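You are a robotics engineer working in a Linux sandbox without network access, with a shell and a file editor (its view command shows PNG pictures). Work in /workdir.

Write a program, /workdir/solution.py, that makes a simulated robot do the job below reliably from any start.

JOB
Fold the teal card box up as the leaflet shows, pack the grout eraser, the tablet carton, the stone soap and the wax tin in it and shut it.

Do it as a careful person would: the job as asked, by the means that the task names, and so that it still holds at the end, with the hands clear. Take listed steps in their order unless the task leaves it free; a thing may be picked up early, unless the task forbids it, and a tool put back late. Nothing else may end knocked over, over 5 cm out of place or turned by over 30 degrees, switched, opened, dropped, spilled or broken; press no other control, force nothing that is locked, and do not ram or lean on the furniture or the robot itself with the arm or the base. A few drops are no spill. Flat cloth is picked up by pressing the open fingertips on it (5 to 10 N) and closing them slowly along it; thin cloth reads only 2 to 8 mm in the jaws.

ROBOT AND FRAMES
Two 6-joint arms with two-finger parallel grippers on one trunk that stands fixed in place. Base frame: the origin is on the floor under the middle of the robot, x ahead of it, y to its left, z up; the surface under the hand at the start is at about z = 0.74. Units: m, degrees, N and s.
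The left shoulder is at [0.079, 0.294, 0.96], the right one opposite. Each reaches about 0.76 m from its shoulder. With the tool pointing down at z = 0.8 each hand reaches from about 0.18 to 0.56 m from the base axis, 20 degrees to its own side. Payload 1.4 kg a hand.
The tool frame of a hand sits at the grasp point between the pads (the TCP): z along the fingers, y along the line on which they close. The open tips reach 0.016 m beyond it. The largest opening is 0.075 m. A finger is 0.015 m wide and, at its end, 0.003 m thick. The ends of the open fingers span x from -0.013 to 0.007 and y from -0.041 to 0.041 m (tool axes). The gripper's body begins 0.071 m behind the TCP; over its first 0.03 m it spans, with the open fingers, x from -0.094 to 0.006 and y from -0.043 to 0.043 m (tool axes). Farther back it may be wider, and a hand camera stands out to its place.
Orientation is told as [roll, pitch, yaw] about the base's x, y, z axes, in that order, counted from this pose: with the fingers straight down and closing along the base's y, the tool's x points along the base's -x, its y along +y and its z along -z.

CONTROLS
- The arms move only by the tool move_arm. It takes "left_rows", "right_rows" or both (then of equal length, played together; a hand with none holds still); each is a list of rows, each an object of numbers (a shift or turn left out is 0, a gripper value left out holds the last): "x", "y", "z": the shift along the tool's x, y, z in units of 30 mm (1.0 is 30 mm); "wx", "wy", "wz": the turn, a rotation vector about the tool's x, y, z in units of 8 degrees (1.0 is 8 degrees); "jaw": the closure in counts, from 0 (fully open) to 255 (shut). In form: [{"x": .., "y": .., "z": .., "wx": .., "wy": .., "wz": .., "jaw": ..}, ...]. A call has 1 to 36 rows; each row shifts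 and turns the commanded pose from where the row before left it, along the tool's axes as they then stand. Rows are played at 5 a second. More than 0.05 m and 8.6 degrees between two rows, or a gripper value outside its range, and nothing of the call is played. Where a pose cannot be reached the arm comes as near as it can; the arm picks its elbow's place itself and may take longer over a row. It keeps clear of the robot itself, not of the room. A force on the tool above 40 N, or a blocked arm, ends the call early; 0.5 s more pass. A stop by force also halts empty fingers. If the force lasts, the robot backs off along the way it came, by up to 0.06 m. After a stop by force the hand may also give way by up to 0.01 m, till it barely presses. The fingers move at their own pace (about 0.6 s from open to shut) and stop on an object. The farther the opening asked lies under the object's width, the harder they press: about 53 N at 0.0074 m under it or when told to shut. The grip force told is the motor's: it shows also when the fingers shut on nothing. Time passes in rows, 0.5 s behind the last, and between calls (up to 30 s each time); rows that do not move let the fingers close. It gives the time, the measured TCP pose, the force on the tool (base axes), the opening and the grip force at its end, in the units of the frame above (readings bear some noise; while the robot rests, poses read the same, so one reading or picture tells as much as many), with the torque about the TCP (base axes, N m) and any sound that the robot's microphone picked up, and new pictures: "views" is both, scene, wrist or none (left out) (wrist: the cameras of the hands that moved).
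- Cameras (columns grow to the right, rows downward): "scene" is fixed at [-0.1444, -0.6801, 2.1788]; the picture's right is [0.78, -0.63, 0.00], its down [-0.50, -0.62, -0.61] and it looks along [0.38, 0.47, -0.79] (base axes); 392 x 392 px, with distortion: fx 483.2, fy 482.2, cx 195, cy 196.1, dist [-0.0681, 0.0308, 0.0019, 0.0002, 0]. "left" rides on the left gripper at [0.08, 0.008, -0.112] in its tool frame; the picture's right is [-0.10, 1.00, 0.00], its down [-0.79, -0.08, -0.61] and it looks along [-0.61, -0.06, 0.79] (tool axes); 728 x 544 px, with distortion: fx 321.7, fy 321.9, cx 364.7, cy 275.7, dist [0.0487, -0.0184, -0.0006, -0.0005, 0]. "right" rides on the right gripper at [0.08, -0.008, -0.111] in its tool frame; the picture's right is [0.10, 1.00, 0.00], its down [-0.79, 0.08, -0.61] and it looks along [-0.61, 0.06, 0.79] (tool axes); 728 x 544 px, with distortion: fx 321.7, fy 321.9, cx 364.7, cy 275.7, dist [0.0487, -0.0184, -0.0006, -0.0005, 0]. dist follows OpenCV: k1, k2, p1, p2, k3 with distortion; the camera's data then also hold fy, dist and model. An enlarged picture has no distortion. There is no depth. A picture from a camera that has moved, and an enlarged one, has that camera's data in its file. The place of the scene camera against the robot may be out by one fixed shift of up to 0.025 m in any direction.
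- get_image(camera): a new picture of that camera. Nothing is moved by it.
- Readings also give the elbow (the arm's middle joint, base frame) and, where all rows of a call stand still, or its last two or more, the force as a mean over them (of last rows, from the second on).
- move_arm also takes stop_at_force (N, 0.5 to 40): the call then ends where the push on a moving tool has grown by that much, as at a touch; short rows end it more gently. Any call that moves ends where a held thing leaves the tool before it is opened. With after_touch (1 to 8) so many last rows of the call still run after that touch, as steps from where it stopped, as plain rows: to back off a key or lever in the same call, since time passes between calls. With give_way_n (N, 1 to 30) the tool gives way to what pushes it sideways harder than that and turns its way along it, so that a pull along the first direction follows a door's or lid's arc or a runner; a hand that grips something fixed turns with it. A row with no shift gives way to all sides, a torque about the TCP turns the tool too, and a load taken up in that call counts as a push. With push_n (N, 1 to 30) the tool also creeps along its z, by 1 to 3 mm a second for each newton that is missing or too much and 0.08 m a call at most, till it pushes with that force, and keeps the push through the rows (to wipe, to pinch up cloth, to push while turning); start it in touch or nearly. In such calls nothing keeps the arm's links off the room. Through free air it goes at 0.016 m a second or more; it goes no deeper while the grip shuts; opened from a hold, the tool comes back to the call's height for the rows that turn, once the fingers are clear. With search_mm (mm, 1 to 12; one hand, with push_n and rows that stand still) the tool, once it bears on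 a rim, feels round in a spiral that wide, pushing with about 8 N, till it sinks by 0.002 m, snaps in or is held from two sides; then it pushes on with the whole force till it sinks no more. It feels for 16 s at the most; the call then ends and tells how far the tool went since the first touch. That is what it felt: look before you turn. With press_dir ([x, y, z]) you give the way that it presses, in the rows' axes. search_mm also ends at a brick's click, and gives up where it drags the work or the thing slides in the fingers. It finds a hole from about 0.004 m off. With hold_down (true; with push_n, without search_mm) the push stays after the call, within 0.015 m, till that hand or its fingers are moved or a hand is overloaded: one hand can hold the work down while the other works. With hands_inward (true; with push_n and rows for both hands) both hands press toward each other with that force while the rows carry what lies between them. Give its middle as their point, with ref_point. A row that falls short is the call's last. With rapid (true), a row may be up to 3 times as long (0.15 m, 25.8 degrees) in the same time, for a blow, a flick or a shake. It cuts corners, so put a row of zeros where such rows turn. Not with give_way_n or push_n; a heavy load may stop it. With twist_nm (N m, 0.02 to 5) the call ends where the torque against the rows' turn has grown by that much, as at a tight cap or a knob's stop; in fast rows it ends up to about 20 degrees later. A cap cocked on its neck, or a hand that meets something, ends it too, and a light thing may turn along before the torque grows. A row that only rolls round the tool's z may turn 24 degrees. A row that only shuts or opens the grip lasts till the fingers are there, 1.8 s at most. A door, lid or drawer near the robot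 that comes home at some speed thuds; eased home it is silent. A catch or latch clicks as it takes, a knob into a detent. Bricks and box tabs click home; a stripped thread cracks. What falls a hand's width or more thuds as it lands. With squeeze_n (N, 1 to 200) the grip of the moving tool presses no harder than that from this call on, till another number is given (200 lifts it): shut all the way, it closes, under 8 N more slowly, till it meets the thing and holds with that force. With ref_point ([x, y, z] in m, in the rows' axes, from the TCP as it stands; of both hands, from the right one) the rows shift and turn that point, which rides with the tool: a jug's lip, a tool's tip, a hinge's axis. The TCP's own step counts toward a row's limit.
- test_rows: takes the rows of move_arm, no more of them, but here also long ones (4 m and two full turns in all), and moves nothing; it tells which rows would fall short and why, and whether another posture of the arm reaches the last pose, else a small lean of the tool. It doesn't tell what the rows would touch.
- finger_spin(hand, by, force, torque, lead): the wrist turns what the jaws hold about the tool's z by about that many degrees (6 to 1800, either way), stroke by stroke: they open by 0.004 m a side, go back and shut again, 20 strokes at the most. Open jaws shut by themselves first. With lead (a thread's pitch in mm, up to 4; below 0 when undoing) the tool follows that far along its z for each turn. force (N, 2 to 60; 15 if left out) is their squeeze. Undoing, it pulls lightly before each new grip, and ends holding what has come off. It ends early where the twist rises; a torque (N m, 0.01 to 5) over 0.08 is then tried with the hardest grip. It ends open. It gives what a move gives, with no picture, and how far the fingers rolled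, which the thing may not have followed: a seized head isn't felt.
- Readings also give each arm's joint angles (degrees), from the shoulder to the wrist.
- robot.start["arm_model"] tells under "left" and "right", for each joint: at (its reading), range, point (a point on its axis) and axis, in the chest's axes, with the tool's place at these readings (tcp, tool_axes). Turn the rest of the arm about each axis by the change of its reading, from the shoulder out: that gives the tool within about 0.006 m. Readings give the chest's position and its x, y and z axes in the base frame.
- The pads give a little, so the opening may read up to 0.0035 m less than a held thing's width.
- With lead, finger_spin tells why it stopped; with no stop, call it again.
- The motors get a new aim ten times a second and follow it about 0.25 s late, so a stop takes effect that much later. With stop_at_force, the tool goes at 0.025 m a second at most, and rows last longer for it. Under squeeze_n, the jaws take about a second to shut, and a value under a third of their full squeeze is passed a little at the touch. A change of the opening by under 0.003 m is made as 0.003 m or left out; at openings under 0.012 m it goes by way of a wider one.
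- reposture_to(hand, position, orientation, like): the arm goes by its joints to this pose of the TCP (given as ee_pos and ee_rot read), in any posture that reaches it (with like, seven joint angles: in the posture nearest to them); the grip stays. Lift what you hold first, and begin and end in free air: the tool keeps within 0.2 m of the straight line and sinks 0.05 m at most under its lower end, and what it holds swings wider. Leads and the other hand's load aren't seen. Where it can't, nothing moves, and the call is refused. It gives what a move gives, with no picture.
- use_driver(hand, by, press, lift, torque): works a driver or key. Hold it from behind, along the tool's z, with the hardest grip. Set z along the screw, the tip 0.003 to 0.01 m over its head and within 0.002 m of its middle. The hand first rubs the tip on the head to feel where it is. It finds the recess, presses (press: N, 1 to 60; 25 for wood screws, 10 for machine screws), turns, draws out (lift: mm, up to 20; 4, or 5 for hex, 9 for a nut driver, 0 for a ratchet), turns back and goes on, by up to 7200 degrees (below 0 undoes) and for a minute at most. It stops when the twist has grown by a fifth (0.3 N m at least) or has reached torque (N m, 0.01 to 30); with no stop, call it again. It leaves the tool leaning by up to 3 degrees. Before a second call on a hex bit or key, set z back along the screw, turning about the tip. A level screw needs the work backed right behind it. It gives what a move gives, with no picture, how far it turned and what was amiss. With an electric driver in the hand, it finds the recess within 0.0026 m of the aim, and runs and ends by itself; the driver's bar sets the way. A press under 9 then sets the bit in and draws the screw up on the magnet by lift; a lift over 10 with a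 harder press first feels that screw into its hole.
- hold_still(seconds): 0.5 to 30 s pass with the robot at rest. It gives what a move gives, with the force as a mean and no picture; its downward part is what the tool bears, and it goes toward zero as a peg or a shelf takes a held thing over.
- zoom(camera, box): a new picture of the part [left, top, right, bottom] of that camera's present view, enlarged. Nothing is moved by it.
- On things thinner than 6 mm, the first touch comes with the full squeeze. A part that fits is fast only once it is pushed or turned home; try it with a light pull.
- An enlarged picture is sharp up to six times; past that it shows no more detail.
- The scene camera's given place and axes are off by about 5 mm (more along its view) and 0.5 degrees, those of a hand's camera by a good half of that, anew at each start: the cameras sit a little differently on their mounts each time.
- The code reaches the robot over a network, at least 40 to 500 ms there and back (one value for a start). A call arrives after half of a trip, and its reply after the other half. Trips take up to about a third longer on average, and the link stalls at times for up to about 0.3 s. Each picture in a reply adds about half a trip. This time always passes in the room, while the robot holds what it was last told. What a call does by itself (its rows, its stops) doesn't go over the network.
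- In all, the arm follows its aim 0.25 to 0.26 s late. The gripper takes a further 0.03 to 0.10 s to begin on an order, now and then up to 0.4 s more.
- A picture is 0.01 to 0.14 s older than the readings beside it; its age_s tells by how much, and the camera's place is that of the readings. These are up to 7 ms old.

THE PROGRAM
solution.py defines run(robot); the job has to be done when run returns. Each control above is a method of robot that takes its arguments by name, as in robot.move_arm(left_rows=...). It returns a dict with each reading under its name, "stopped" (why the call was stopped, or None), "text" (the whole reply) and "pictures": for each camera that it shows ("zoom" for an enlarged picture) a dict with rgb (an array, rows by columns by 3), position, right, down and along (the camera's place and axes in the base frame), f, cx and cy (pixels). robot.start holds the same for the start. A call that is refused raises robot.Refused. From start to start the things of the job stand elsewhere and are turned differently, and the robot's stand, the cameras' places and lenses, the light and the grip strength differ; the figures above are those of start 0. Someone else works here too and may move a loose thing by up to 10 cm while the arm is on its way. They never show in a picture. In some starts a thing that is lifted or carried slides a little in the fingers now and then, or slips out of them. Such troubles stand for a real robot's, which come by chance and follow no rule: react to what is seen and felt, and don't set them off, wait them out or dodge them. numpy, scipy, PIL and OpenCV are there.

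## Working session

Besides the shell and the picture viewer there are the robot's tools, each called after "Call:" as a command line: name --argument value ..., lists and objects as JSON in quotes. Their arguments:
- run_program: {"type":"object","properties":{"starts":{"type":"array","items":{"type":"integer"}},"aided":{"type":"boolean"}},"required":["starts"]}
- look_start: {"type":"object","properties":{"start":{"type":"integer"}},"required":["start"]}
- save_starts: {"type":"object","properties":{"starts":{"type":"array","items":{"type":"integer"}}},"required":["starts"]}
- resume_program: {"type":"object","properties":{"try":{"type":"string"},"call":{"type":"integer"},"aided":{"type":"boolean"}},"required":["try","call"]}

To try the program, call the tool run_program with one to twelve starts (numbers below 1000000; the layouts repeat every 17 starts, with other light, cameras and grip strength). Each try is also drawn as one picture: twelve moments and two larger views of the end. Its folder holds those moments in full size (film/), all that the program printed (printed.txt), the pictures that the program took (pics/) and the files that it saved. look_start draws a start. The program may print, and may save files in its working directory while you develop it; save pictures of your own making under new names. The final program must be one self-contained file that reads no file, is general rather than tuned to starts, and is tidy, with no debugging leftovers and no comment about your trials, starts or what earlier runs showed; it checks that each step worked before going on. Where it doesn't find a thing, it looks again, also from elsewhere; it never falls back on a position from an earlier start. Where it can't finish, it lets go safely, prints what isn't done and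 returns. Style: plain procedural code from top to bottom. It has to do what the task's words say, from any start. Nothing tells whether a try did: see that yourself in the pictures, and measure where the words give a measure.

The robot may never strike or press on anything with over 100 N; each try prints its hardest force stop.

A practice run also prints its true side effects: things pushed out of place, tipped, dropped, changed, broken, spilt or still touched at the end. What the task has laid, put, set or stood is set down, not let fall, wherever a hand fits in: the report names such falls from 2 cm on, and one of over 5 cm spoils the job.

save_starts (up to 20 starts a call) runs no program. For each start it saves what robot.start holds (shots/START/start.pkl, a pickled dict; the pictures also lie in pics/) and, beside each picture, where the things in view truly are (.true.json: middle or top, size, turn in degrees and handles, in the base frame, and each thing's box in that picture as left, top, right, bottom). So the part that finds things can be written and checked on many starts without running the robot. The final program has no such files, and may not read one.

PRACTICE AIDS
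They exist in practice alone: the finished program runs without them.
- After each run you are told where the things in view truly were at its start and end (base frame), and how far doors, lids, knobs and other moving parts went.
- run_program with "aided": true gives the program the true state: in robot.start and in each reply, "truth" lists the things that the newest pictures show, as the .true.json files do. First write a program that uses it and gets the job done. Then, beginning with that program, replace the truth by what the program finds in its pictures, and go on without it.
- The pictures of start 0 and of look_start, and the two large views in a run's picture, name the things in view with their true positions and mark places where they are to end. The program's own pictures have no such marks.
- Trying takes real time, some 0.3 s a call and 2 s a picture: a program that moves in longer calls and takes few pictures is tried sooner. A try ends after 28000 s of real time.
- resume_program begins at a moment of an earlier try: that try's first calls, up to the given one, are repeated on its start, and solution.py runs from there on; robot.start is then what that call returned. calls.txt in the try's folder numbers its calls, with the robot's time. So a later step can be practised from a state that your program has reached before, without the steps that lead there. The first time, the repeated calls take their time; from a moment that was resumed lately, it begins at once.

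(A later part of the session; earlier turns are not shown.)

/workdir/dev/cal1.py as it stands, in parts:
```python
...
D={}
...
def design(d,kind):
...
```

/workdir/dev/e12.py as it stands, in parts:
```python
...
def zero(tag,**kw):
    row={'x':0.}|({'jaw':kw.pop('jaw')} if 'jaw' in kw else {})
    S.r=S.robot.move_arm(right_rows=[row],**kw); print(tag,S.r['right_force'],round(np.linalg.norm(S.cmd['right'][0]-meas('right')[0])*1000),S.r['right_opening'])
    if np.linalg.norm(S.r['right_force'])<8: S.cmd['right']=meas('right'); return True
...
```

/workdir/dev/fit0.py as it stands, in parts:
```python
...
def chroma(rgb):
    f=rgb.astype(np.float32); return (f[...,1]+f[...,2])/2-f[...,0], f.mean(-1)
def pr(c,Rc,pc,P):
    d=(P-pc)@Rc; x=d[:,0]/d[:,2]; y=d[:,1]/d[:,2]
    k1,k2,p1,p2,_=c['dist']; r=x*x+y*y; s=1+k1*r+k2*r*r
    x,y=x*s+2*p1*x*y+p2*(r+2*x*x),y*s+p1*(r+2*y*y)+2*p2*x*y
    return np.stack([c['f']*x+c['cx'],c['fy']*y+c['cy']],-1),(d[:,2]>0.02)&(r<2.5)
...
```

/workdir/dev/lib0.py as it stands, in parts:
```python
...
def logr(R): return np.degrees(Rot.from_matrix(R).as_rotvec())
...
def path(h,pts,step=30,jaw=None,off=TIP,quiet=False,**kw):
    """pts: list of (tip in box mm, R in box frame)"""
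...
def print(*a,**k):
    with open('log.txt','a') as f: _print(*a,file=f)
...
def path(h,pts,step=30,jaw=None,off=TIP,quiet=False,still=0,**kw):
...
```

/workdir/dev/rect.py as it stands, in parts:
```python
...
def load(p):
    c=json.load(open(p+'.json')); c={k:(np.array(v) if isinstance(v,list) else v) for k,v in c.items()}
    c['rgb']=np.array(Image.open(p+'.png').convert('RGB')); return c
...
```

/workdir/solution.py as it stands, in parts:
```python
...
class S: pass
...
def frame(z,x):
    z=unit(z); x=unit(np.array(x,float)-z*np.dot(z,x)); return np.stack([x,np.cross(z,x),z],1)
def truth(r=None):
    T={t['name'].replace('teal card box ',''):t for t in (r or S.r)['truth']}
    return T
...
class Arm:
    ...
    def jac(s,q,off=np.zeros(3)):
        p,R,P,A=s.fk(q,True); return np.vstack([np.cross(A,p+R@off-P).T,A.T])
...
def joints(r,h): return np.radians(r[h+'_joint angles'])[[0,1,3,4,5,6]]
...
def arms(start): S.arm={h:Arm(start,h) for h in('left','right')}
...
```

View /workdir/dev/o.png

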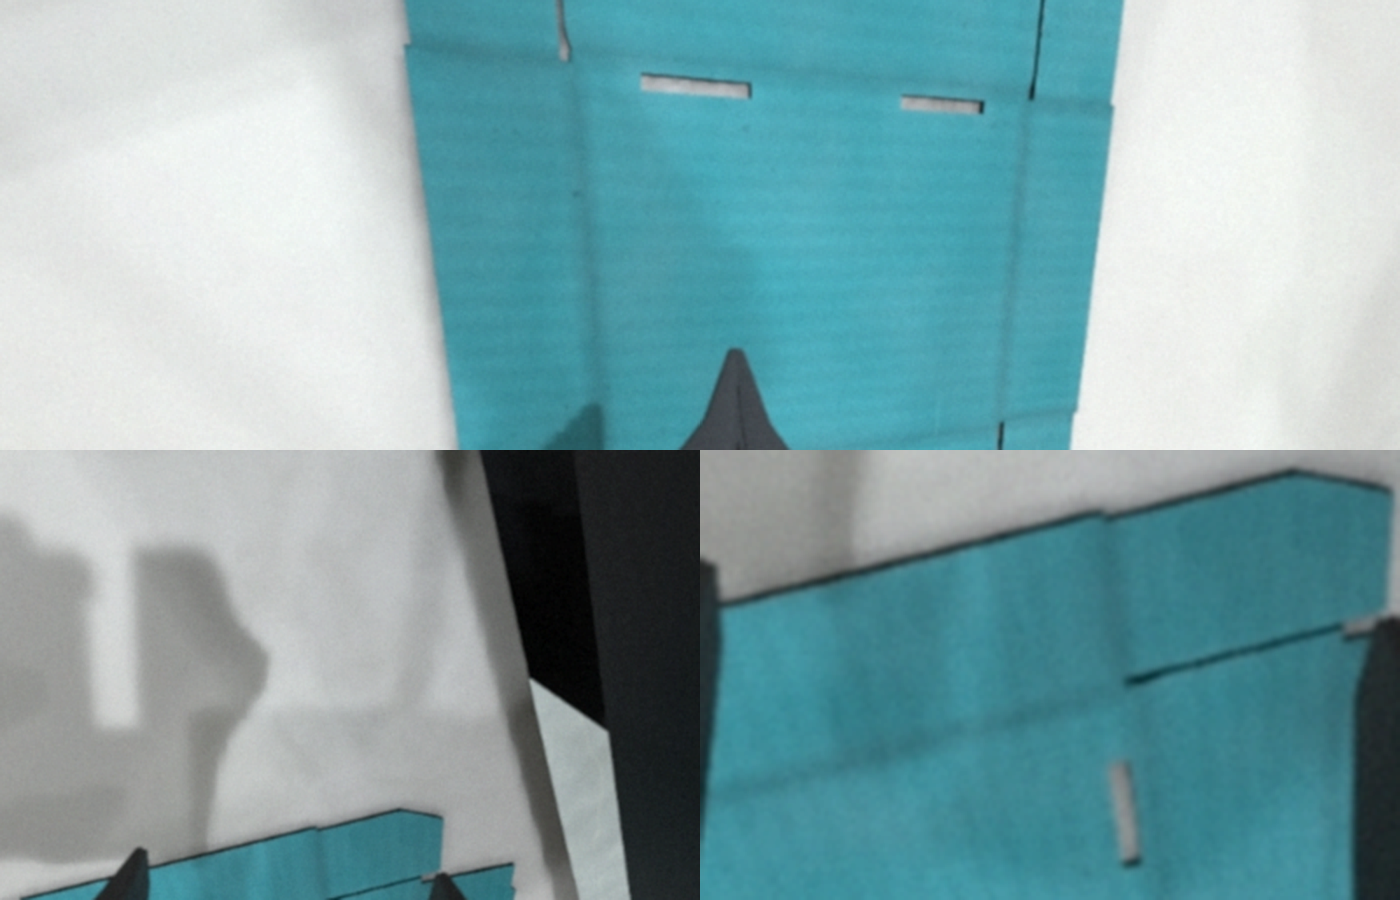

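```bash
cd /workdir; cat > dev/cal2.py <<'E'
exec(open('dev/cal1.py').read().split("if __name__")[0])
for key,L in D.items():
    dq=np.degrees([d['dq'] for d in L]); qe=np.degrees([d['qe'] for d in L]); tau=np.array([d['tau'] for d in L])
    s=''
    for j in range(6):
        m=abs(dq[:,j])>3
        X=np.c_[np.sign(dq[:,j]),tau[:,j]][m]; x=np.linalg.lstsq(X,qe[m,j],rcond=None)[0]; s+=f' | {x[0]:.2f} {x[1]:+.3f} ({(qe[m,j]-X@x).std():.2f})'
    print(key,s)
L=D[(6,'left')]
for d in L: print(np.degrees(d['dq']).round(),np.degrees(d['qe']),d['tau'])
E
python3 dev/cal2.py
```

```text
(2, 'left')  | 0.15 +0.000 (0.17) | 0.85 +0.012 (0.26) | 0.78 -0.062 (0.24) | 0.52 +0.455 (0.18) | 0.46 -1.640 (0.18) | 0.41 -9.596 (0.18)
(2, 'right')  | 0.15 +0.000 (0.16) | 0.84 +0.011 (0.27) | 0.58 -0.048 (0.43) | 0.36 -0.181 (0.33) | 0.44 -0.962 (0.11) | 0.35 -2.593 (0.18)
(6, 'left')  | 0.15 +0.000 (0.10) | 0.88 -0.030 (0.17) | 0.66 +0.065 (0.23) | 0.38 -0.762 (0.24) | 0.43 -1.422 (0.12) | 0.43 +3.074 (0.16)
(6, 'right')  | 0.11 +0.000 (0.09) | 0.85 +0.003 (0.18) | 0.61 -0.053 (0.25) | 0.44 +0.400 (0.24) | 0.36 -1.489 (0.12) | 0.48 +0.790 (0.19)
(8, 'left')  | 0.21 +0.000 (0.19) | 0.69 +0.040 (0.36) | 0.68 -0.079 (0.47) | 0.44 +0.129 (0.24) | 0.44 -0.340 (0.13) | 0.49 -4.763 (0.18)
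(8, 'right')  | 0.17 +0.000 (0.20) | 0.88 +0.006 (0.32) | 0.67 -0.072 (0.55) | 0.44 -0.042 (0.36) | 0.55 +0.509 (0.09) | 0.42 +0.749 (0.24)
[ -4.  23.  -5. -25.  -0.  28.] [-0.17  0.71 -0.56 -0.59 -0.28  0.6 ] [ 0.    9.19  4.2   0.28  0.03 -0.  ]
[-14.  -1. -12.  18. -13. -62.] [-0.11 -0.78 -0.43  0.13 -0.67 -0.24] [ 0.    9.2   4.33  0.16  0.06 -0.01]
[18.  6. -0.  3.  2.  6.] [-0.09  0.87 -0.94  0.82  0.44  0.21] [ 0.    9.47  4.11  0.01  0.06 -0.  ]
[  7. -14.   9.   9.  34. -60.] [ 0.14 -1.24  0.86  0.25  0.39 -0.45] [ 0.    8.2   4.09 -0.07 -0.11  0.  ]
[-16.  19. -21.  -5. -32.  79.] [-0.28  0.26  0.25 -1.1  -0.43  0.43] [ 0.   10.01  4.23  0.06  0.06 -0.  ]
[ -4.   0.   4. -28. -19.  73.] [-0.23  0.4   0.81 -0.76 -0.74  0.48] [ 0.   10.42  4.61  0.49  0.13 -0.  ]
[ 13. -34.  60. -28.  34. -11.] [ 0.08 -1.14  1.05 -0.82  0.18 -0.55] [ 0.    6.41  3.87  0.53  0.   -0.01]
[ -15.   30.  -48.   54.  -32. -114.] [-0.32  0.78 -0.43  0.28 -0.63 -0.57] [ 0.    9.37  3.84 -0.13  0.1  -0.01]
[  6. -57.  74. -52.  23. -40.] [-0.05 -0.72  0.97 -0.54  0.32 -0.74] [ 0.    3.18  3.89  0.49 -0.01  0.01]
[ 10.  41. -47.  -3.   2. 160.] [ 0.26  0.62 -0.72 -0.37  0.44  0.46] [ 0.    8.43  4.28  0.65  0.03 -0.01]
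[  16.   -0.  -15.   41.   38. -132.] [ 0.12  0.54 -0.54  0.46  0.69 -0.19] [ 0.    8.34  4.25  0.19 -0.16  0.02]
[ -4.   4.   1.  -6. -12.  17.] [-0.2   0.56  0.74 -0.65 -0.35  0.37] [ 0.    8.6   4.14  0.2  -0.11  0.01]
[-25.  -8.   5.  -1. -45. 110.] [-0.35 -1.13  0.95 -0.66 -0.6   0.19] [ 0.    7.93  4.33  0.3   0.11 -0.  ]
[  9.  16. -24.  12.  20. -12.] [ 0.02  0.52 -0.24 -0.13  0.56 -0.49] [ 0.    9.54  4.4   0.24  0.03 -0.  ]
```

```bash
cd /workdir; cat > dev/cal3.py <<'E'
exec(open('dev/cal1.py').read().split("if __name__")[0])
import cv2
from PIL import Image
from fit0 import pr
ims=[]
for (st,h),L in D.items():
    start,out=pickle.load(open(f'/workdir/runs/016_start{st}/cal.pkl','rb'))
    Xs=[];ys=[]
    for d in L:
        f=d['f']; X,pri=design(d,'wgbs'); Xs.append(X); ys.append(np.r_[np.radians(logr(f['B']@f['Rc']@d['R0'].T)),f['B']@f['pc']+f['C']-d['p0']])
    w=np.tile(np.r_[[1/0.003]*3,[1/0.0007]*3],len(L)); X=np.vstack(Xs); y=np.concatenate(ys)
    A=np.vstack([X*w[:,None],np.diag(1/pri)]); x=np.linalg.lstsq(A,np.r_[y*w,np.zeros(len(pri))],rcond=None)[0]; sd=np.sqrt(np.diag(np.linalg.inv(A.T@A)))
    mp=np.mean([d['mount'][0] for d in L],0); mR=Rot.from_matrix([d['mount'][1] for d in L]).mean().as_matrix()
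    pc=mp+mR@x[9:12]; Rc=mR@Rot.from_rotvec(x[6:9]).as_matrix()
    print(st,h,'mount',mp*1000,np.degrees(x[6:9]),x[9:12]*1000,'sd',np.degrees(sd[6:9]),sd[9:12]*1000,'world',np.degrees(x[-6:-3]),x[-3:]*1000)
    for par,wd in((0,0.075),(1,0)):
        P=[r['pictures'][hh] for k,(hh,r,c) in enumerate(out) if hh==h and k%2==par]; c=P[0]
        M=np.max([p['rgb'] for p in P],0)
        Z=5
        for sg in ((1,-1) if par==0 else (1,)):
            pts=np.array([[0.004,sg*wd/2,0.016],[0.004,sg*(wd/2+.003),0.016],[-0.007,sg*wd/2,0.016],[-0.007,sg*(wd/2+.003),0.016],[0.004,sg*wd/2,0]])
            q,_=pr(c,Rc,pc,pts); o=(q[0]-20).astype(int)
            im=cv2.resize(np.clip(M[o[1]:o[1]+40,o[0]:o[0]+40]*1.6,0,255).astype('uint8'),None,fx=Z,fy=Z,interpolation=cv2.INTER_CUBIC)
            for qq,col in zip(q,[(255,0,0),(255,255,0),(0,255,0),(0,255,255),(255,0,255)]): cv2.circle(im,tuple(((qq-o+0.5)*Z).astype(int)),2,col,-1)
            ims.append(im)
Image.fromarray(np.vstack([np.hstack(ims[i*6:i*6+6]) for i in range(3)])).save('dev/o.png')
E
python3 dev/cal3.py
```

```text
2 left mount [  79.92    8.   -111.05] [-0.38  0.3   0.06] [ 4.17 -2.99  4.19] sd [0.07 0.18 0.23] [0.67 0.35 0.65] world [ 0.32 -0.42 -0.93] [ 7.43 -0.47 -0.77]
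2 right mount [  79.41   -7.88 -110.65] [-0.16  0.06  0.18] [-0.16 -1.92  2.91] sd [0.08 0.19 0.23] [0.71 0.45 0.81] world [-0.19 -0.31  0.07] [-0.56 -0.92  0.83]
6 left mount [  79.94    7.83 -111.07] [ 0.22 -0.11  0.03] [ 0.65 -3.42 -3.45] sd [0.07 0.18 0.23] [0.67 0.35 0.62] world [ 0.21 -0.65  1.  ] [-5.62  2.36  1.67]
6 right mount [  80.36   -8.26 -111.11] [-0.2  -0.15  0.01] [-0.24 -0.32  0.73] sd [0.07 0.19 0.23] [0.7  0.36 0.65] world [-0.34 -0.45  1.31] [5.3  0.92 0.95]
8 left mount [  79.85    7.83 -110.82] [ 0.02 -0.04  0.1 ] [ 1.71 -1.75  2.93] sd [0.07 0.18 0.23] [0.68 0.39 0.65] world [ 0.02 -0.51 -0.27] [ 9.89 -3.99 -1.57]
8 right mount [  79.65   -8.42 -110.64] [-0.03 -0.09 -0.18] [-0.02 -0.25  0.99] sd [0.08 0.19 0.23] [0.69 0.31 0.64] world [-0.53 -0.68  0.17] [-0.43 -1.11  0.88]
```

View /workdir/dev/o.png

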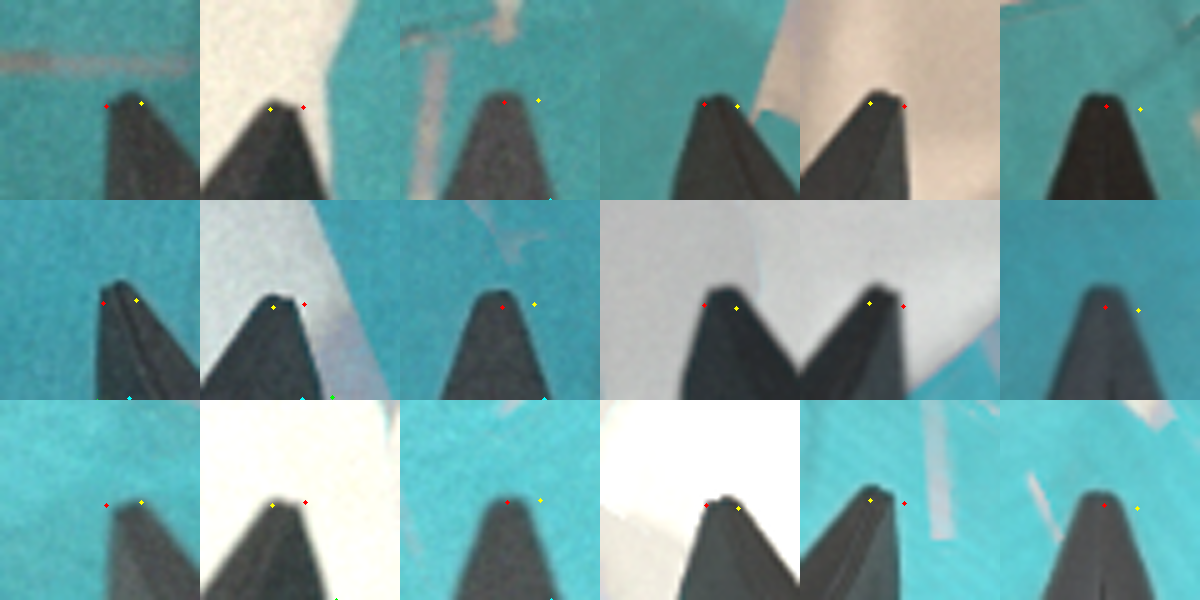

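```bash
cd /workdir; cat > dev/ortho.py <<'E'
import numpy as np, pickle, sys, cv2
sys.path.insert(0,'/workdir/dev')
from fit0 import *
from PIL import Image
F=pickle.load(open('dev/fits.pkl','rb')); S=5
u,v=np.meshgrid(np.arange(-140*S,140*S)/S/1000,np.arange(280*S,-172*S,-1)/S/1000); P=np.stack([u,v,0*u+0.0028],-1).reshape(-1,3)
acc=np.zeros(u.shape); ws=np.zeros(u.shape)+1e-9
for st in (2,6,8):
    start,out=pickle.load(open(f'/workdir/runs/016_start{st}/cal.pkl','rb'))
    for f in F:
        if f['st']!=st: continue
        c=out[f['k']][1]['pictures'][f['h']]; C,I=chroma(c['rgb']); T=cv2.GaussianBlur(C/(I+8),(0,0),1)
        dark=((T<0.3)&(I<50)).astype(np.uint8); dark=cv2.morphologyEx(dark,cv2.MORPH_OPEN,np.ones((5,5))); dark=cv2.dilate(dark,np.ones((7,7)))
        m=cv2.erode((T>0.4).astype(np.float32),np.ones((5,5))); ref=cv2.GaussianBlur(C*m,(0,0),8)/(cv2.GaussianBlur(m,(0,0),8)+1e-6)+1
        q,ok=pr(c,f['Rc'],f['pc'],P); q=q.astype(np.float32).reshape(*u.shape,2)
        w=(1-cv2.remap(dark,q[...,0],q[...,1],0,borderValue=1))*ok.reshape(u.shape)/np.linalg.norm(P-f['pc'],axis=1).reshape(u.shape)**6
        acc+=w*cv2.remap(np.clip(C/np.maximum(ref,15),-0.2,1.3).astype(np.float32),q[...,0],q[...,1],1); ws+=w
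A=acc/ws; A=(A+A[:,::-1])/2; np.save('dev/ortho.npy',A)
cs,_=cv2.findContours((A>0.45).astype(np.uint8),cv2.RETR_LIST,cv2.CHAIN_APPROX_NONE)
for c in cs:
    if len(c)<200: continue
    p=cv2.approxPolyDP(c,2.2,True)[:,0]; p=np.c_[(p[:,0]+0.5)/S-140,280-p[:,1]/S]
    print([tuple(map(float,np.round(x,1))) for x in p if x[0]>0])
Image.fromarray(np.clip(A[:,700:].T[::-1]*200,0,255).astype('uint8')).resize((1582,490)).save('dev/o.png')
E
python3 dev/ortho.py
```

```text
[(29.3, -59.0), (30.7, -57.6), (34.7, -57.4), (64.9, -57.6), (66.1, -58.8), (66.1, -61.2), (64.5, -62.4), (30.7, -62.4), (29.3, -61.2)]
[]
[(29.3, -161.6), (32.1, -164.2), (33.5, -164.6), (61.7, -164.6), (63.1, -164.2), (66.1, -161.6), (79.5, -161.6), (80.7, -160.8), (83.9, -113.8), (84.7, -112.8), (87.5, -112.4), (88.3, -111.2), (88.5, -76.8), (88.3, -72.4), (87.1, -68.4), (87.7, -64.8), (89.1, -64.2), (89.9, -65.0), (89.5, -98.4), (90.3, -121.6), (119.3, -121.8), (127.7, -106.0), (129.7, -100.4), (129.5, -66.0), (131.5, -62.6), (131.3, 62.6), (129.5, 65.0), (129.3, 95.6), (119.3, 115.2), (90.9, 115.4), (90.1, 114.2), (89.9, 109.0), (90.1, 66.6), (89.7, 64.8), (88.7, 64.2), (87.5, 65.2), (86.5, 68.0), (86.5, 111.0), (85.7, 112.2), (83.7, 112.8), (82.9, 113.8), (82.9, 117.2), (83.9, 118.4), (89.5, 119.8), (97.1, 125.0), (103.7, 132.2), (111.5, 144.0), (118.7, 158.4), (118.7, 212.4), (117.5, 213.8), (85.5, 226.4), (83.5, 227.8), (82.3, 233.8), (77.9, 234.8), (76.5, 236.6), (65.5, 269.8), (64.1, 270.8)]
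```

View /workdir/dev/o.png

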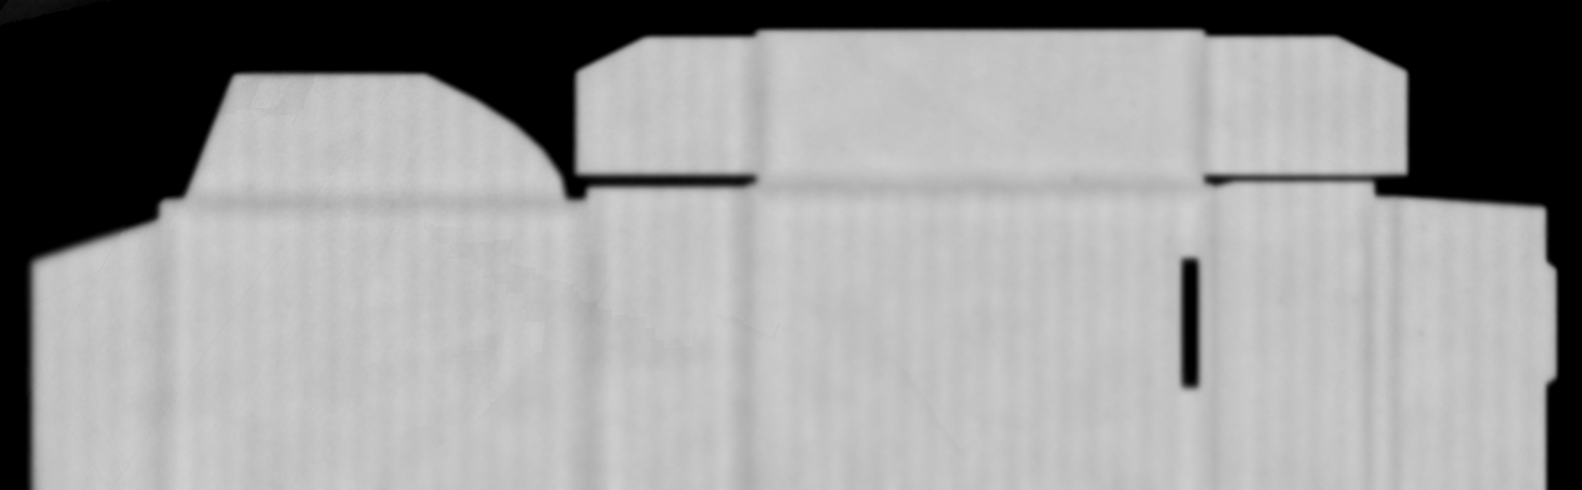

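```bash
mkdir -p /workdir/src; cd /workdir; cat > src/a_core.py <<'E'
from types import SimpleNamespace

import cv2
import numpy as np
from scipy.ndimage import map_coordinates
from scipy.optimize import least_squares
from scipy.spatial.transform import Rotation

# Lengths are in mm, forces in N and angles in degrees; only joint angles are in radians.
HANDS = ("left", "right")
OTHER = {"left": "right", "right": "left"}
SIDE = {"left": 1, "right": -1}
X, Y, Z = np.eye(3)
TIP = np.array([-1.5, 0.0, 16.0])
STIFFNESS = np.array([75, 75, 80, 15, 11, 10]) * 1000.0
FRICTION_LAG = np.radians([0.15, 0.8, 0.7, 0.4, 0.4, 0.4])
FLEX = np.array([0, 1.0, 1.5, 6.0, 1.0, 0]) * 1e-6
BACKLASH = np.radians([0, 0, 0, 0.15, 0.17, 0.12])

world = SimpleNamespace()


class Trouble(Exception):
    """A step that could not be brought off."""


# ---------------------------------------------------------------- geometry

def vec(*v):
    return np.array(v, float)


def unit(v):
    return np.asarray(v, float) / np.linalg.norm(v)


def turn(rotation_vector):
    return cv2.Rodrigues(np.radians(np.asarray(rotation_vector, float)))[0]


def turn_of(R):
    return np.degrees(Rotation.from_matrix(R).as_rotvec())


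def pose(R=np.eye(3), p=(0, 0, 0)):
    T = np.eye(4)
    T[:3, :3], T[:3, 3] = R, p
    return T


def apply(T, points):
    return np.asarray(points, float) @ T[:3, :3].T + T[:3, 3]


def inverse(T):
    return pose(T[:3, :3].T, -T[:3, :3].T @ T[:3, 3])


def about(point, rotation_vector):
    R = turn(rotation_vector)
    return pose(R, point - R @ point)


def nudge(six):
    return pose(turn(six[:3]), six[3:])


def tool(z, x):
    """Tool axes with the fingers along z and the camera's side toward x."""
    z = unit(z)
    x = unit(np.asarray(x, float) - z * np.dot(z, x))
    return np.stack([x, np.cross(z, x), z], 1)


def heading(angle):
    return vec(np.cos(np.radians(angle)), np.sin(np.radians(angle)), 0)


# ---------------------------------------------------------------- arms

def make_arm(start, hand):
    model, used = start["arm_model"][hand], [0, 1, 3, 4, 5, 6]
    chest = pose(np.array(start["chest axes"]).T, np.array(start["chest position"]) * 1000)
    axes = np.array(model["axis"])[used] @ chest[:3, :3].T
    home = pose(Rotation.from_matrix(np.array(model["tool_axes"]).T).as_matrix(), np.array(model["tcp"]) * 1000)
    return SimpleNamespace(
        hand=hand, zero=np.radians(model["at"])[used], limits=np.radians(model["range"])[used],
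        points=apply(chest, np.array(model["point"])[used] * 1000),
        axes=axes / np.linalg.norm(axes, axis=1)[:, None], home=chest @ home,
        offsets=np.zeros(6), lag=np.zeros(6), trim=np.zeros(6), jaw=0.0)


def chain(arm, q):
    """The tool's pose, and a point on each joint's axis with its direction."""
    R, t, points, axes = np.eye(3), np.zeros(3), np.empty((6, 3)), np.empty((6, 3))
    for i in range(6):
        points[i], axes[i] = R @ arm.points[i] + t, R @ arm.axes[i]
        R = R @ cv2.Rodrigues(arm.axes[i] * (q[i] - arm.zero[i]))[0]
        t = points[i] - R @ arm.points[i]
    return pose(R, t) @ arm.home, points, axes


def cross(a, b):
    return a[..., [1, 2, 0]] * b[..., [2, 0, 1]] - a[..., [2, 0, 1]] * b[..., [1, 2, 0]]


def solve_joints(arm, goal, q, rounds=40, margin=0.0):
    """Joint angles that bring the tool nearest to goal, and the miss that is left."""
    for _ in range(rounds):
        T, points, axes = chain(arm, q)
        miss = np.r_[goal[:3, 3] - T[:3, 3], 200 * cv2.Rodrigues(goal[:3, :3] @ T[:3, :3].T)[0].ravel()]
        if abs(miss).max() < 0.02:
            break
        J = np.hstack([cross(axes, T[:3, 3] - points), 200 * axes]).T
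        step = np.linalg.solve(J.T @ J + 10 * np.eye(6), J.T @ miss)
        q = np.clip(q + step * min(1, 0.4 / abs(step).max()), arm.limits[:, 0] + margin, arm.limits[:, 1] - margin)
    return q, np.linalg.norm(miss)


def sag(arm, q):
    """How far the links hang beyond the motors' readings under their own weight."""
    T, points, axes = chain(arm, q)
    torque = np.zeros(6)
    for mass, centre, last in ((0.9, points[1:3].mean(0), 1), (1.2, points[2:4].mean(0), 2),
                               (0.4, points[4], 3), (0.7, apply(T, (-40, 0, -130)), 5)):
        torque[:last + 1] += (cross(axes, centre - points) @ (-9.81 * mass * Z))[:last + 1]
    return FLEX * torque + BACKLASH * np.tanh(torque / 100)


def read_pose(hand):
    R = Rotation.from_euler("xyz", world.reply[hand + "_ee_rot"], degrees=True).as_matrix() @ np.diag([-1, 1, -1])
    return pose(R, np.array(world.reply[hand + "_ee_pos"]) * 1000)


def read_joints(hand):
    rough = np.radians(world.reply[hand + "_joint angles"])[[0, 1, 3, 4, 5, 6]]
    return solve_joints(world.arms[hand], read_pose(hand), rough, 3)[0]


def true_joints(hand):
    arm, q = world.arms[hand], read_joints(hand)
    return q + arm.offsets + sag(arm, q)


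def tool_pose(hand):
    return chain(world.arms[hand], true_joints(hand))[0]


def rebase(hand):
    """Take up planning from where the arm now rests."""
    arm = world.arms[hand]
    arm.command, arm.q, arm.trim = read_pose(hand), true_joints(hand), np.zeros(6)
    arm.push, arm.lag = np.zeros(6), np.zeros(6)


def begin(robot):
    world.robot, world.reply = robot, robot.start
    world.arms = {hand: make_arm(robot.start, hand) for hand in HANDS}
    for hand in HANDS:
        rebase(hand)


# ---------------------------------------------------------------- motion

def way(p, R, force=(0, 0, 0), at=TIP, jaw=None, step=20, rows=1, moment=(0, 0, 0)):
    """A waypoint in the box's frame: the tool's point `at` goes to p and pushes there with `force`."""
    return SimpleNamespace(p=np.asarray(p, float), R=R, force=np.asarray(force, float), at=np.asarray(at, float),
                           jaw=jaw, step=step, rows=rows, moment=np.asarray(moment, float))


def trace(hand, ways, q, push, box):
    """Joint angles, joint loads and jaw orders, row by row, for straight runs through the waypoints."""
    arm, out, worst = world.arms[hand], [], 0.0
    for w in ways:
        T = chain(arm, q)[0]
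        p0, p1, spin = apply(T, w.at), apply(box, w.p), turn_of(box[:3, :3] @ w.R @ T[:3, :3].T)
        n = int(np.ceil(max(w.rows, np.linalg.norm(p1 - p0) / w.step, np.linalg.norm(spin) / 7)))
        before = push
        for s in np.arange(1, n + 1) / n:
            R, p = turn(spin * s) @ T[:3, :3], p0 + (p1 - p0) * s
            q, miss = solve_joints(arm, pose(R, p - R @ w.at), q)
            _, points, axes = chain(arm, q)
            load = cross(axes, p - points) @ box[:3, :3] @ w.force + axes @ box[:3, :3] @ w.moment
            push, worst = before * (1 - s) + load * s, max(worst, miss)
            out.append((q, push, w.jaw))
    return out, worst


def commands(hand, samples, reach, swing):
    """Rows that lead the soft joints through the samples, ahead by their friction and load."""
    arm, rows = world.arms[hand], []
    for q, push, jaw in samples:
        arm.lag = np.clip(arm.lag + (q - arm.q) / np.radians(0.15), -1, 1)
        arm.q, arm.push = q, push
        aim = q - arm.offsets - sag(arm, q) + push / STIFFNESS + arm.lag * FRICTION_LAG + arm.trim
        goal = chain(arm, np.clip(aim, *arm.limits.T))[0]
        change = inverse(arm.command) @ goal
        shift, spin = change[:3, 3], turn_of(change[:3, :3])
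        n = int(np.ceil(max(1, np.linalg.norm(shift) / reach, np.linalg.norm(spin) / swing)))
        group = []
        for i in range(n):
            values = np.r_[turn(-spin * i / n) @ shift / n / 30, spin / n / 8]
            group.append(dict(zip(("x", "y", "z", "wx", "wy", "wz"), map(float, values))))
        if jaw is not None:
            arm.jaw = group[0]["jaw"] = float(np.clip(255 * (1 - jaw / 75), 0, 255))
        rows.append(group)
        arm.command = goal
    return rows


def play(samples, **options):
    """Play the hands' samples together; returns why they were stopped, if they were."""
    limits = (140, 24) if options.get("rapid") else (48, 8.3)
    groups = {hand: commands(hand, s, *limits) for hand, s in samples.items()}
    rows = {hand: [] for hand in groups}
    for i in range(max(map(len, groups.values()))):
        for hand in groups:
            rows[hand] += groups[hand][i] if i < len(groups[hand]) else []
        longest = max(map(len, rows.values()))
        for hand in groups:
            rows[hand] += [{"x": 0.0}] * (longest - len(rows[hand]))
    for i in range(0, longest, 36):
        world.reply = world.robot.move_arm(**{hand + "_rows": r[i:i + 36] for hand, r in rows.items()}, **options)
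        if world.reply["stopped"]:
            for hand in HANDS:
                rebase(hand)
            break
    return world.reply["stopped"]


def move(plans, **options):
    samples = {}
    for hand, ways in plans.items():
        arm = world.arms[hand]
        samples[hand], miss = trace(hand, ways, arm.q, arm.push, world.box)
        if miss > 8:
            raise Trouble(f"the {hand} hand can't reach")
    return play(samples, **options)


def joint_run(hand, goal, jaw=None, pace=14):
    """Samples of a straight run in joint space."""
    arm = world.arms[hand]
    n = int(np.ceil(max(1, (np.degrees(abs(goal - arm.q)) * (1.6, 1.6, 1.3, 1, 1, 0.7)).max() / pace)))
    return [(arm.q + (goal - arm.q) * s, arm.push * (1 - s), jaw) for s in np.arange(1, n + 1) / n]


def in_box(hand, at=TIP):
    """Where a point of the tool is, and the tool's axes, in the box's frame."""
    T = inverse(world.box) @ tool_pose(hand)
    return apply(T, at), T[:3, :3]


def finger(sign, opening=75.0):
    """The inner edge of one fingertip, in the tool's frame."""
    return TIP + sign * opening / 2 * Y


E
cat > src/b_box.py <<'E'
# ---------------------------------------------------------------- the box

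CARD = 2.8


def mirrored(half):
    return half + [(-x, y) for x, y in half[::-1]]


def make_panels():
    """Each panel of the flat blank: its parent, a point on its crease, the crease's direction and its outline."""
    panels = {
        "floor": (None, None, None, mirrored([(86.5, -66.5), (86.5, 66.5)])),
        "front": ("floor", (0, -66.5), -X, mirrored([(88.3, -111.8), (88.3, -66.5)])),
        "top": ("front", (0, -111.8), -X, mirrored([(83.7, -118.4), (84, -111.8)])),
        "inner": ("top", (0, -118.4), -X, mirrored([(29.3, -161.6), (32.5, -164.6), (62.7, -164.6), (66, -161.6),
                                                    (80.7, -161.6), (83.7, -118.4)])),
        "back": ("floor", (0, 66.5), X, mirrored([(86.5, 66.5), (86.5, 112)])),
        "lid": ("back", (0, 112), X, mirrored([(82.7, 112), (82.7, 234.5)])),
        "flap": ("lid", (0, 234.5), X, mirrored([(77, 234.5), (65.2, 270.8)])),
    }
    for s, mark in ((1, "+"), (-1, "-")):
        for name, parent, point, axis, outline in (
                ("side", "floor", (86.5, 0), -s * Y, [(86.5, -63.3), (131.4, -63.3), (131.4, 63.3), (86.5, 63.3)]),
                ("front ear", "side" + mark, (0, -63.3), -X,
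                 [(90, -121.8), (119.5, -121.8), (129.6, -101.3), (129.6, -63.3), (90, -63.3)]),
                ("back ear", "side" + mark, (0, 63.3), X,
                 [(90, 63.3), (129.5, 63.3), (129.5, 95.2), (119.5, 115.3), (90, 115.3)]),
                ("wing", "lid", (82.2, 0), -s * Y, [(82.7, 118), (89.5, 119.8), (97, 125), (103.7, 132.2), (111.5, 144),
                                                    (118.7, 158.4), (118.7, 213), (82.7, 227.8)])):
            panels[name + mark] = (parent, (s * point[0], point[1]), axis, [(s * x, y) for x, y in outline][::s])
    return {name: SimpleNamespace(parent=parent, point=point and vec(*point, CARD / 2), axis=axis,
                                  outline=np.array(outline, float))
            for name, (parent, point, axis, outline) in panels.items()}


PANELS = make_panels()
SLOTS = [np.array([(s * 29.3, -62.4), (s * 29.3, -57.5), (s * 66.1, -57.5), (s * 66.1, -62.4)][::s]) for s in (1, -1)]


def panel_poses(folds):
    poses = {"floor": np.eye(4)}
    for name, panel in PANELS.items():
        if panel.parent:
            poses[name] = poses[panel.parent] @ about(panel.point, panel.axis * folds.get(name, 0))
    return poses


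def within(outline, points):
    """Which of the points lie within the outline."""
    a, b = outline[:, None], np.roll(outline, -1, 0)[:, None]
    x, y = points[..., 0].ravel(), points[..., 1].ravel()
    straddles = (a[..., 1] > y) != (b[..., 1] > y)
    beyond = x < a[..., 0] + (y - a[..., 1]) * (b[..., 0] - a[..., 0]) / (b[..., 1] - a[..., 1] + 1e-9)
    return ((straddles & beyond).sum(0) % 2 == 1).reshape(points.shape[:-1])


def rim(outline, spacing):
    """Points along an anticlockwise outline, with the outward direction at each."""
    points, outward = [], []
    for a, b in zip(outline, np.roll(outline, -1, 0)):
        length = np.linalg.norm(b - a)
        along = (b - a) / length
        for s in np.arange(2.5, length - 2, spacing):
            points.append(a + along * s)
            outward.append((along[1], -along[0]))
    return np.array(points), np.array(outward)


def blank_rim():
    parts = [rim(outline, 3) for outline in [panel.outline for panel in PANELS.values()] + SLOTS]
    points, outward = map(np.vstack, zip(*parts))
    free = ~np.any([within(panel.outline, points + 4.5 * outward) for panel in PANELS.values()], 0)
    free[-len(parts[-1][0]) * 2:] = True
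    return np.c_[points[free], np.full(free.sum(), CARD)], np.c_[outward[free], np.zeros(free.sum())]


E
cat > src/c_vision.py <<'E'
# ---------------------------------------------------------------- pictures

def camera_pose(picture):
    R = Rotation.from_matrix(np.array([picture[k] for k in ("right", "down", "along")]).T).as_matrix()
    return pose(R, np.array(picture["position"]) * 1000)


def project(picture, points):
    """Pixels of points given in the camera's frame, and whether each is in the picture."""
    depth = np.maximum(points[..., 2], 1.0)
    x, y = points[..., 0] / depth, points[..., 1] / depth
    k1, k2, p1, p2, _ = picture.get("dist", np.zeros(5))
    r = np.minimum(x * x + y * y, 2.6)
    s = 1 + k1 * r + k2 * r * r
    u = picture["f"] * (x * s + 2 * p1 * x * y + p2 * (r + 2 * x * x)) + picture["cx"]
    v = picture.get("fy", picture["f"]) * (y * s + p1 * (r + 2 * y * y) + 2 * p2 * x * y) + picture["cy"]
    rows, columns = picture["rgb"].shape[:2]
    return np.stack([u, v], -1), (depth > 20) & (u > 3) & (v > 3) & (u < columns - 4) & (v < rows - 4)


def sample(image, pixels, order=1):
    return map_coordinates(image, [pixels[..., 1], pixels[..., 0]], order=order, mode="nearest")


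def take_shot(hand):
    """The picture in the last reply, with its colour maps and the arm's joints."""
    picture = world.reply["pictures"][hand]
    rgb = cv2.GaussianBlur(picture["rgb"].astype(np.float32), (0, 0), 0.8)
    colour, light = rgb[..., 1:].mean(-1) - rgb[..., 0], rgb.mean(-1)
    teal = colour / (light + 8)
    dark = cv2.morphologyEx(((teal < 0.3) & (light < 50)).astype(np.uint8), cv2.MORPH_OPEN, np.ones((5, 5)))
    q = read_joints(hand)
    return SimpleNamespace(hand=hand, picture=picture, colour=colour, light=light, teal=teal,
                           hidden=cv2.dilate(dark, np.ones((7, 7))), q=q + sag(world.arms[hand], q))


def shot_pose(shot):
    arm = world.arms[shot.hand]
    return chain(arm, shot.q + arm.offsets)[0] @ arm.camera


def find_edges(shot, points, outward, along, width):
    """For model edge points in the camera's frame: the card's edge nearest to each across its line."""
    pixels, ok = project(shot.picture, points)
    tangent = project(shot.picture, points + 0.1 * along)[0] - pixels
    normal = tangent[:, ::-1] * (1, -1) / (np.linalg.norm(tangent, axis=1)[:, None] + 1e-9)
    normal *= np.sign(((project(shot.picture, points + 0.1 * outward)[0] - pixels) * normal).sum(1))[:, None]
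    offsets = np.arange(-width - 2, width + 2.1, 0.5)
    line = pixels[:, None] + normal[:, None] * offsets[:, None]
    profile = sample(shot.colour, line) if width < 10 else 150 * np.clip(sample(shot.teal, line), 0.15, 0.5)
    drop, offsets = (profile[:, :-4] - profile[:, 4:]) * (1 - sample(shot.hidden, line, 0)[:, 2:-2]), offsets[2:-2]
    best = (drop * np.exp(-0.35 * (offsets / width) ** 2))[:, 1:-1].argmax(1) + 1
    a, b, c = (drop[np.arange(len(best)), best + k] for k in (-1, 0, 1))
    ok &= (b > 8) & (a > 0) & (c > 0) & (b >= a) & (b >= c)
    shift = offsets[best] + 0.25 * (a - c) / np.minimum(a - 2 * b + c, -1e-6)
    return pixels + normal * shift[:, None], normal, ok


def fit_blank(shot, view):
    """Refine the flat blank's pose in the camera's frame; gives it, its weight matrix and the points that agree."""
    points, outward = blank_rim()
    for width in (45, 30, 20, 12, 6, 4, 3, 3):
        out = outward @ view[:3, :3].T
        found, normal, ok = find_edges(shot, apply(view, points), out, cross(out, view[:3, 2]), width)
        if ok.sum() < 40:
            return view, None, 0

        def misses(x):
            pixels = project(shot.picture, apply(nudge(x) @ view, points[ok]))[0]
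            return np.r_[((pixels - found[ok]) * normal[ok]).sum(1), x / (3, 3, 3, 10, 10, 10) * width / 4]

        fit = least_squares(misses, np.zeros(6), loss="cauchy", f_scale=max(width / 8, 0.4))
        view = nudge(fit.x) @ view
    spread = np.linalg.inv(fit.jac.T @ fit.jac) * 2.0 + np.diag(vec(0.1, 0.1, 0.1, 0.4, 0.4, 0.4) ** 2)
    return view, np.linalg.cholesky(np.linalg.inv(spread)).T, (abs(fit.fun[:-6]) < 1).sum()


def calibrate(sightings):
    """Fit the joints' offsets, the cameras' seats and the blank's place to all sightings of the flat blank."""
    box = world.box
    prior = np.r_[np.tile([0.8, 0.7, 0.7, 2, 2, 2.5, 0.25, 0.25, 0.25, 2.5, 2.5, 2.5], 2), 0.15, 0.15, 30, 100, 100, 2]

    def misses(x):
        for hand, part in zip(HANDS, (x[:12], x[12:24])):
            arm = world.arms[hand]
            arm.offsets, arm.camera = np.radians(part[:6]), arm.seat @ nudge(part[6:])
        world.box = box @ nudge(x[24:])
        out = []
        for shot, view, weight in sightings:
            error = inverse(shot_pose(shot)) @ world.box @ inverse(view)
            out.append(weight @ np.r_[np.degrees(cv2.Rodrigues(error[:3, :3])[0].ravel()), error[:3, 3]])
        level = np.r_[np.degrees(world.box[2, :2]), x[26:29], world.box[2, 3] - 740]
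        return np.concatenate(out + [np.r_[x[:24], level] / prior])

    fit = least_squares(misses, np.zeros(30), loss="soft_l1", f_scale=2, x_scale=prior)
    return misses(fit.x)[:-30].reshape(-1, 6)


E
cat > dev/devlib.py <<'E'
# ---- dev helpers
import pickle, time, builtins
np.set_printoptions(precision=1,suppress=True,linewidth=220)
def log(*a,**k):
    with open('log.txt','a') as f: builtins.print(*a,file=f)
class Wrap:
    def __init__(s,robot,n=0): s._r=robot; s.n=n; s.start=robot.start; s.Refused=robot.Refused; s.t0=time.time()
    def __getattr__(s,name):
        f=getattr(s._r,name)
        def g(**kw):
            r=f(**kw); s.n+=1
            for t in r.get('truth',[]): world.truth[t['name'].replace('teal card box ','')]=t|{'n':s.n}
            return r
        return g
SHORT={'left side':'side-','right side':'side+','left front ear':'front ear-','right front ear':'front ear+','left back ear':'back ear-','right back ear':'back ear+','front wall':'front','wall top':'top','inner wall':'inner','back wall':'back','lid':'lid'}
def tname(n):
    if n in SHORT: return SHORT[n]
    if 'wing' in n: return 'wing-' if 'left' in n else 'wing+'
    return 'flap' if 'flap' in n else n
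def tfolds(): return {tname(n):t['now'] for n,t in world.truth.items() if 'now' in t}
def tbox():
    b=world.truth['teal card box']; return pose(turn([0,0,b['yaw']]),[b['centre'][0]*1000,b['centre'][1]*1000,740])
def tstate():
    b=world.truth['teal card box']; d=inverse(world.box)@world.gauge@tbox() if hasattr(world,'gauge') else np.eye(4)
    return f"box{d[:2,3].round()} {turn_of(d[:3,:3])[2]:.0f} z{b['centre'][2]*1000-741:.0f} t{b['tilt']} "+' '.join(f"{tname(n).replace('front ear','fe').replace('back ear','be')}:{t['now']:.0f}{'' if t['n']==world.robot.n else '?'}" for n,t in sorted(world.truth.items()) if 'now' in t and abs(t['now'])>0.5)
def sync(): world.box=world.gauge@tbox()
def dev_begin(robot):
    world.truth={t['name'].replace('teal card box ',''):t|{'n':0} for t in robot.start.get('truth',[])}; begin(Wrap(robot))
def ckpt(name):
    log('CKPT',name,world.robot.n,'t',world.reply['t'],'real',round(time.time()-world.robot.t0))
    pickle.dump({k:v for k,v in vars(world).items() if k!='robot'}|{'n':world.robot.n},open(f'ck_{name}.pkl','wb'))
def restore(robot,f):
    d=pickle.load(open('/workdir/runs/'+f,'rb')); world.robot=Wrap(robot,d.pop('n')); vars(world).update(d)
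def mv(tag='',_kw={},**plans):
    st=move({{'l':'left','r':'right'}.get(h,h):w if isinstance(w,list) else [w] for h,w in plans.items()},**_kw); s=''
    for h,w in plans.items():
        h={'l':'left','r':'right'}.get(h,h); w=w[-1] if isinstance(w,list) else w; p,R=in_box(h,w.at)
        s+=f"{h[0]} {w.p.round()} e{p-w.p} r{turn_of(R@w.R.T).round()} F{(world.box[:3,:3].T@world.reply[h+'_force']).round()} w{world.reply[h+'_opening']*1000:.0f} ".replace('. ',' ').replace('.]',']')
    log(world.robot.n,tag,' '.join(s.split()),st or '','|',tstate()); return st
def pic(*cams):
    for c in cams: world.reply=world.robot.get_image(camera=c)
HULL=np.array([[4,0,16],[-7,0,16],[7,66,-60],[7,-66,-60],[-97,66,-60],[-97,-66,-60],[105,20,-115],[105,-20,-115],[90,20,-100],[90,-20,-100],[-75,30,-200],[-75,-30,-200],[0,41,16],[0,-41,16]],float)
def park_q(h): return solve_joints(world.arms[h],pose(tool(-Z,-heading(SIDE[h]*10)),[260,SIDE[h]*400,980]),world.arms[h].zero)[0]
def park(*hs): play({h:joint_run(h,park_q(h)) for h in hs},rapid=True)
def goto(h,w,**kw):
    a=world.arms[h]; R=world.box[:3,:3]@w.R; q,e=solve_joints(a,pose(R,apply(world.box,w.p)-R@w.at),a.zero,80)
    if e>1: log('GOTO unreachable',h,e)
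    return play({h:joint_run(h,q,w.jaw)},rapid=True,**kw)
def dev_calibrate(n=7):
    world.box=tbox(); rng=np.random.default_rng(1); S=[]
    for h in HANDS:
        a=world.arms[h]; a.seat=a.camera=inverse(read_pose(h))@camera_pose(world.robot.start['pictures'][h])
    for h in HANDS:
        park(OTHER[h]); a=world.arms[h]; Q=[]
        while len(Q)<n:
            R=turn([*rng.uniform(-45,45,2),0])@tool(-Z,-heading(-110+220*len(Q)/(n-1)+rng.uniform(-20,20))); al=R@a.seat[:3,2]
            if al[2]>-0.6: continue
            p=apply(world.box,[rng.uniform(-60,60),rng.uniform(-60,130),0])-al*rng.uniform(200,330)-R@a.seat[:3,3]
            q0=Q[-1] if Q else a.q; q,e=solve_joints(a,pose(R,p),a.zero,60,0.1)
            if e>0.1: continue
            H=np.vstack([apply(chain(a,q0+(q-q0)*s)[0],HULL) for s in np.linspace(0,1,10)[1:]])
            if H[:,2].min()>790 and H[:,0].max()<590 and H[:,0].min()>150: Q.append(q)
        for q in Q:
            play({h:joint_run(h,q,0)+[(q,np.zeros(6),None)]},rapid=True,views='wrist'); s=take_shot(h)
            view,W,k=fit_blank(s,inverse(shot_pose(s))@world.box); log(h,k,np.degrees(read_joints(h)+sag(a,q)-q))
            if k>80: S.append((s,view,W))
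    r=calibrate(S); log('cal res',r.std(0),abs(r).max(1)); world.gauge=world.box@inverse(tbox()); log('gauge',turn_of(world.gauge[:3,:3]),world.box[:3,3]-tbox()[:3,3])
    for h in HANDS: log(np.degrees(world.arms[h].offsets),(inverse(world.arms[h].seat)@world.arms[h].camera)[:3,3]); world.arms[h].q=true_joints(h)
    park('right')
E
cat > dev/mk.sh <<'E'
#!/bin/bash
cd /workdir; cat src/[a-y]_*.py dev/devlib.py "$@" > solution.py; python3 -m py_compile solution.py
E
chmod +x dev/mk.sh; cat dev/last.sh
cat > dev/f1.py <<'E'
def run(robot):
    dev_begin(robot); dev_calibrate(); ckpt('cal')
    B=world.box[:3,:3].T
    for h,pts in (('right',[(150,0),(60,0)]),('left',[(-150,0),(-60,0)])):
        R=tool(-Z,B@-X)
        goto(h,way((*pts[0],40),R,jaw=0))
        for p in pts:
            mv(**{h:way((*p,20),R)}); mv(**{h:way((*p,8),R,step=6)}); mv(**{h:way((*p,0),R,(0,0,-3),step=4)}); mv(**{h:way((*p,0),R,(0,0,-10),rows=2)}); mv(**{h:way((*p,20),R)})
        mv(**{h:way((*p,100),R,step=40)}); park(h)
E
dev/mk.sh dev/f1.py
```

```text
R=$(ls -d /workdir/runs/* | tail -1); date; echo $R; cat $R/log.txt | cut -c1-${1:-220}
```

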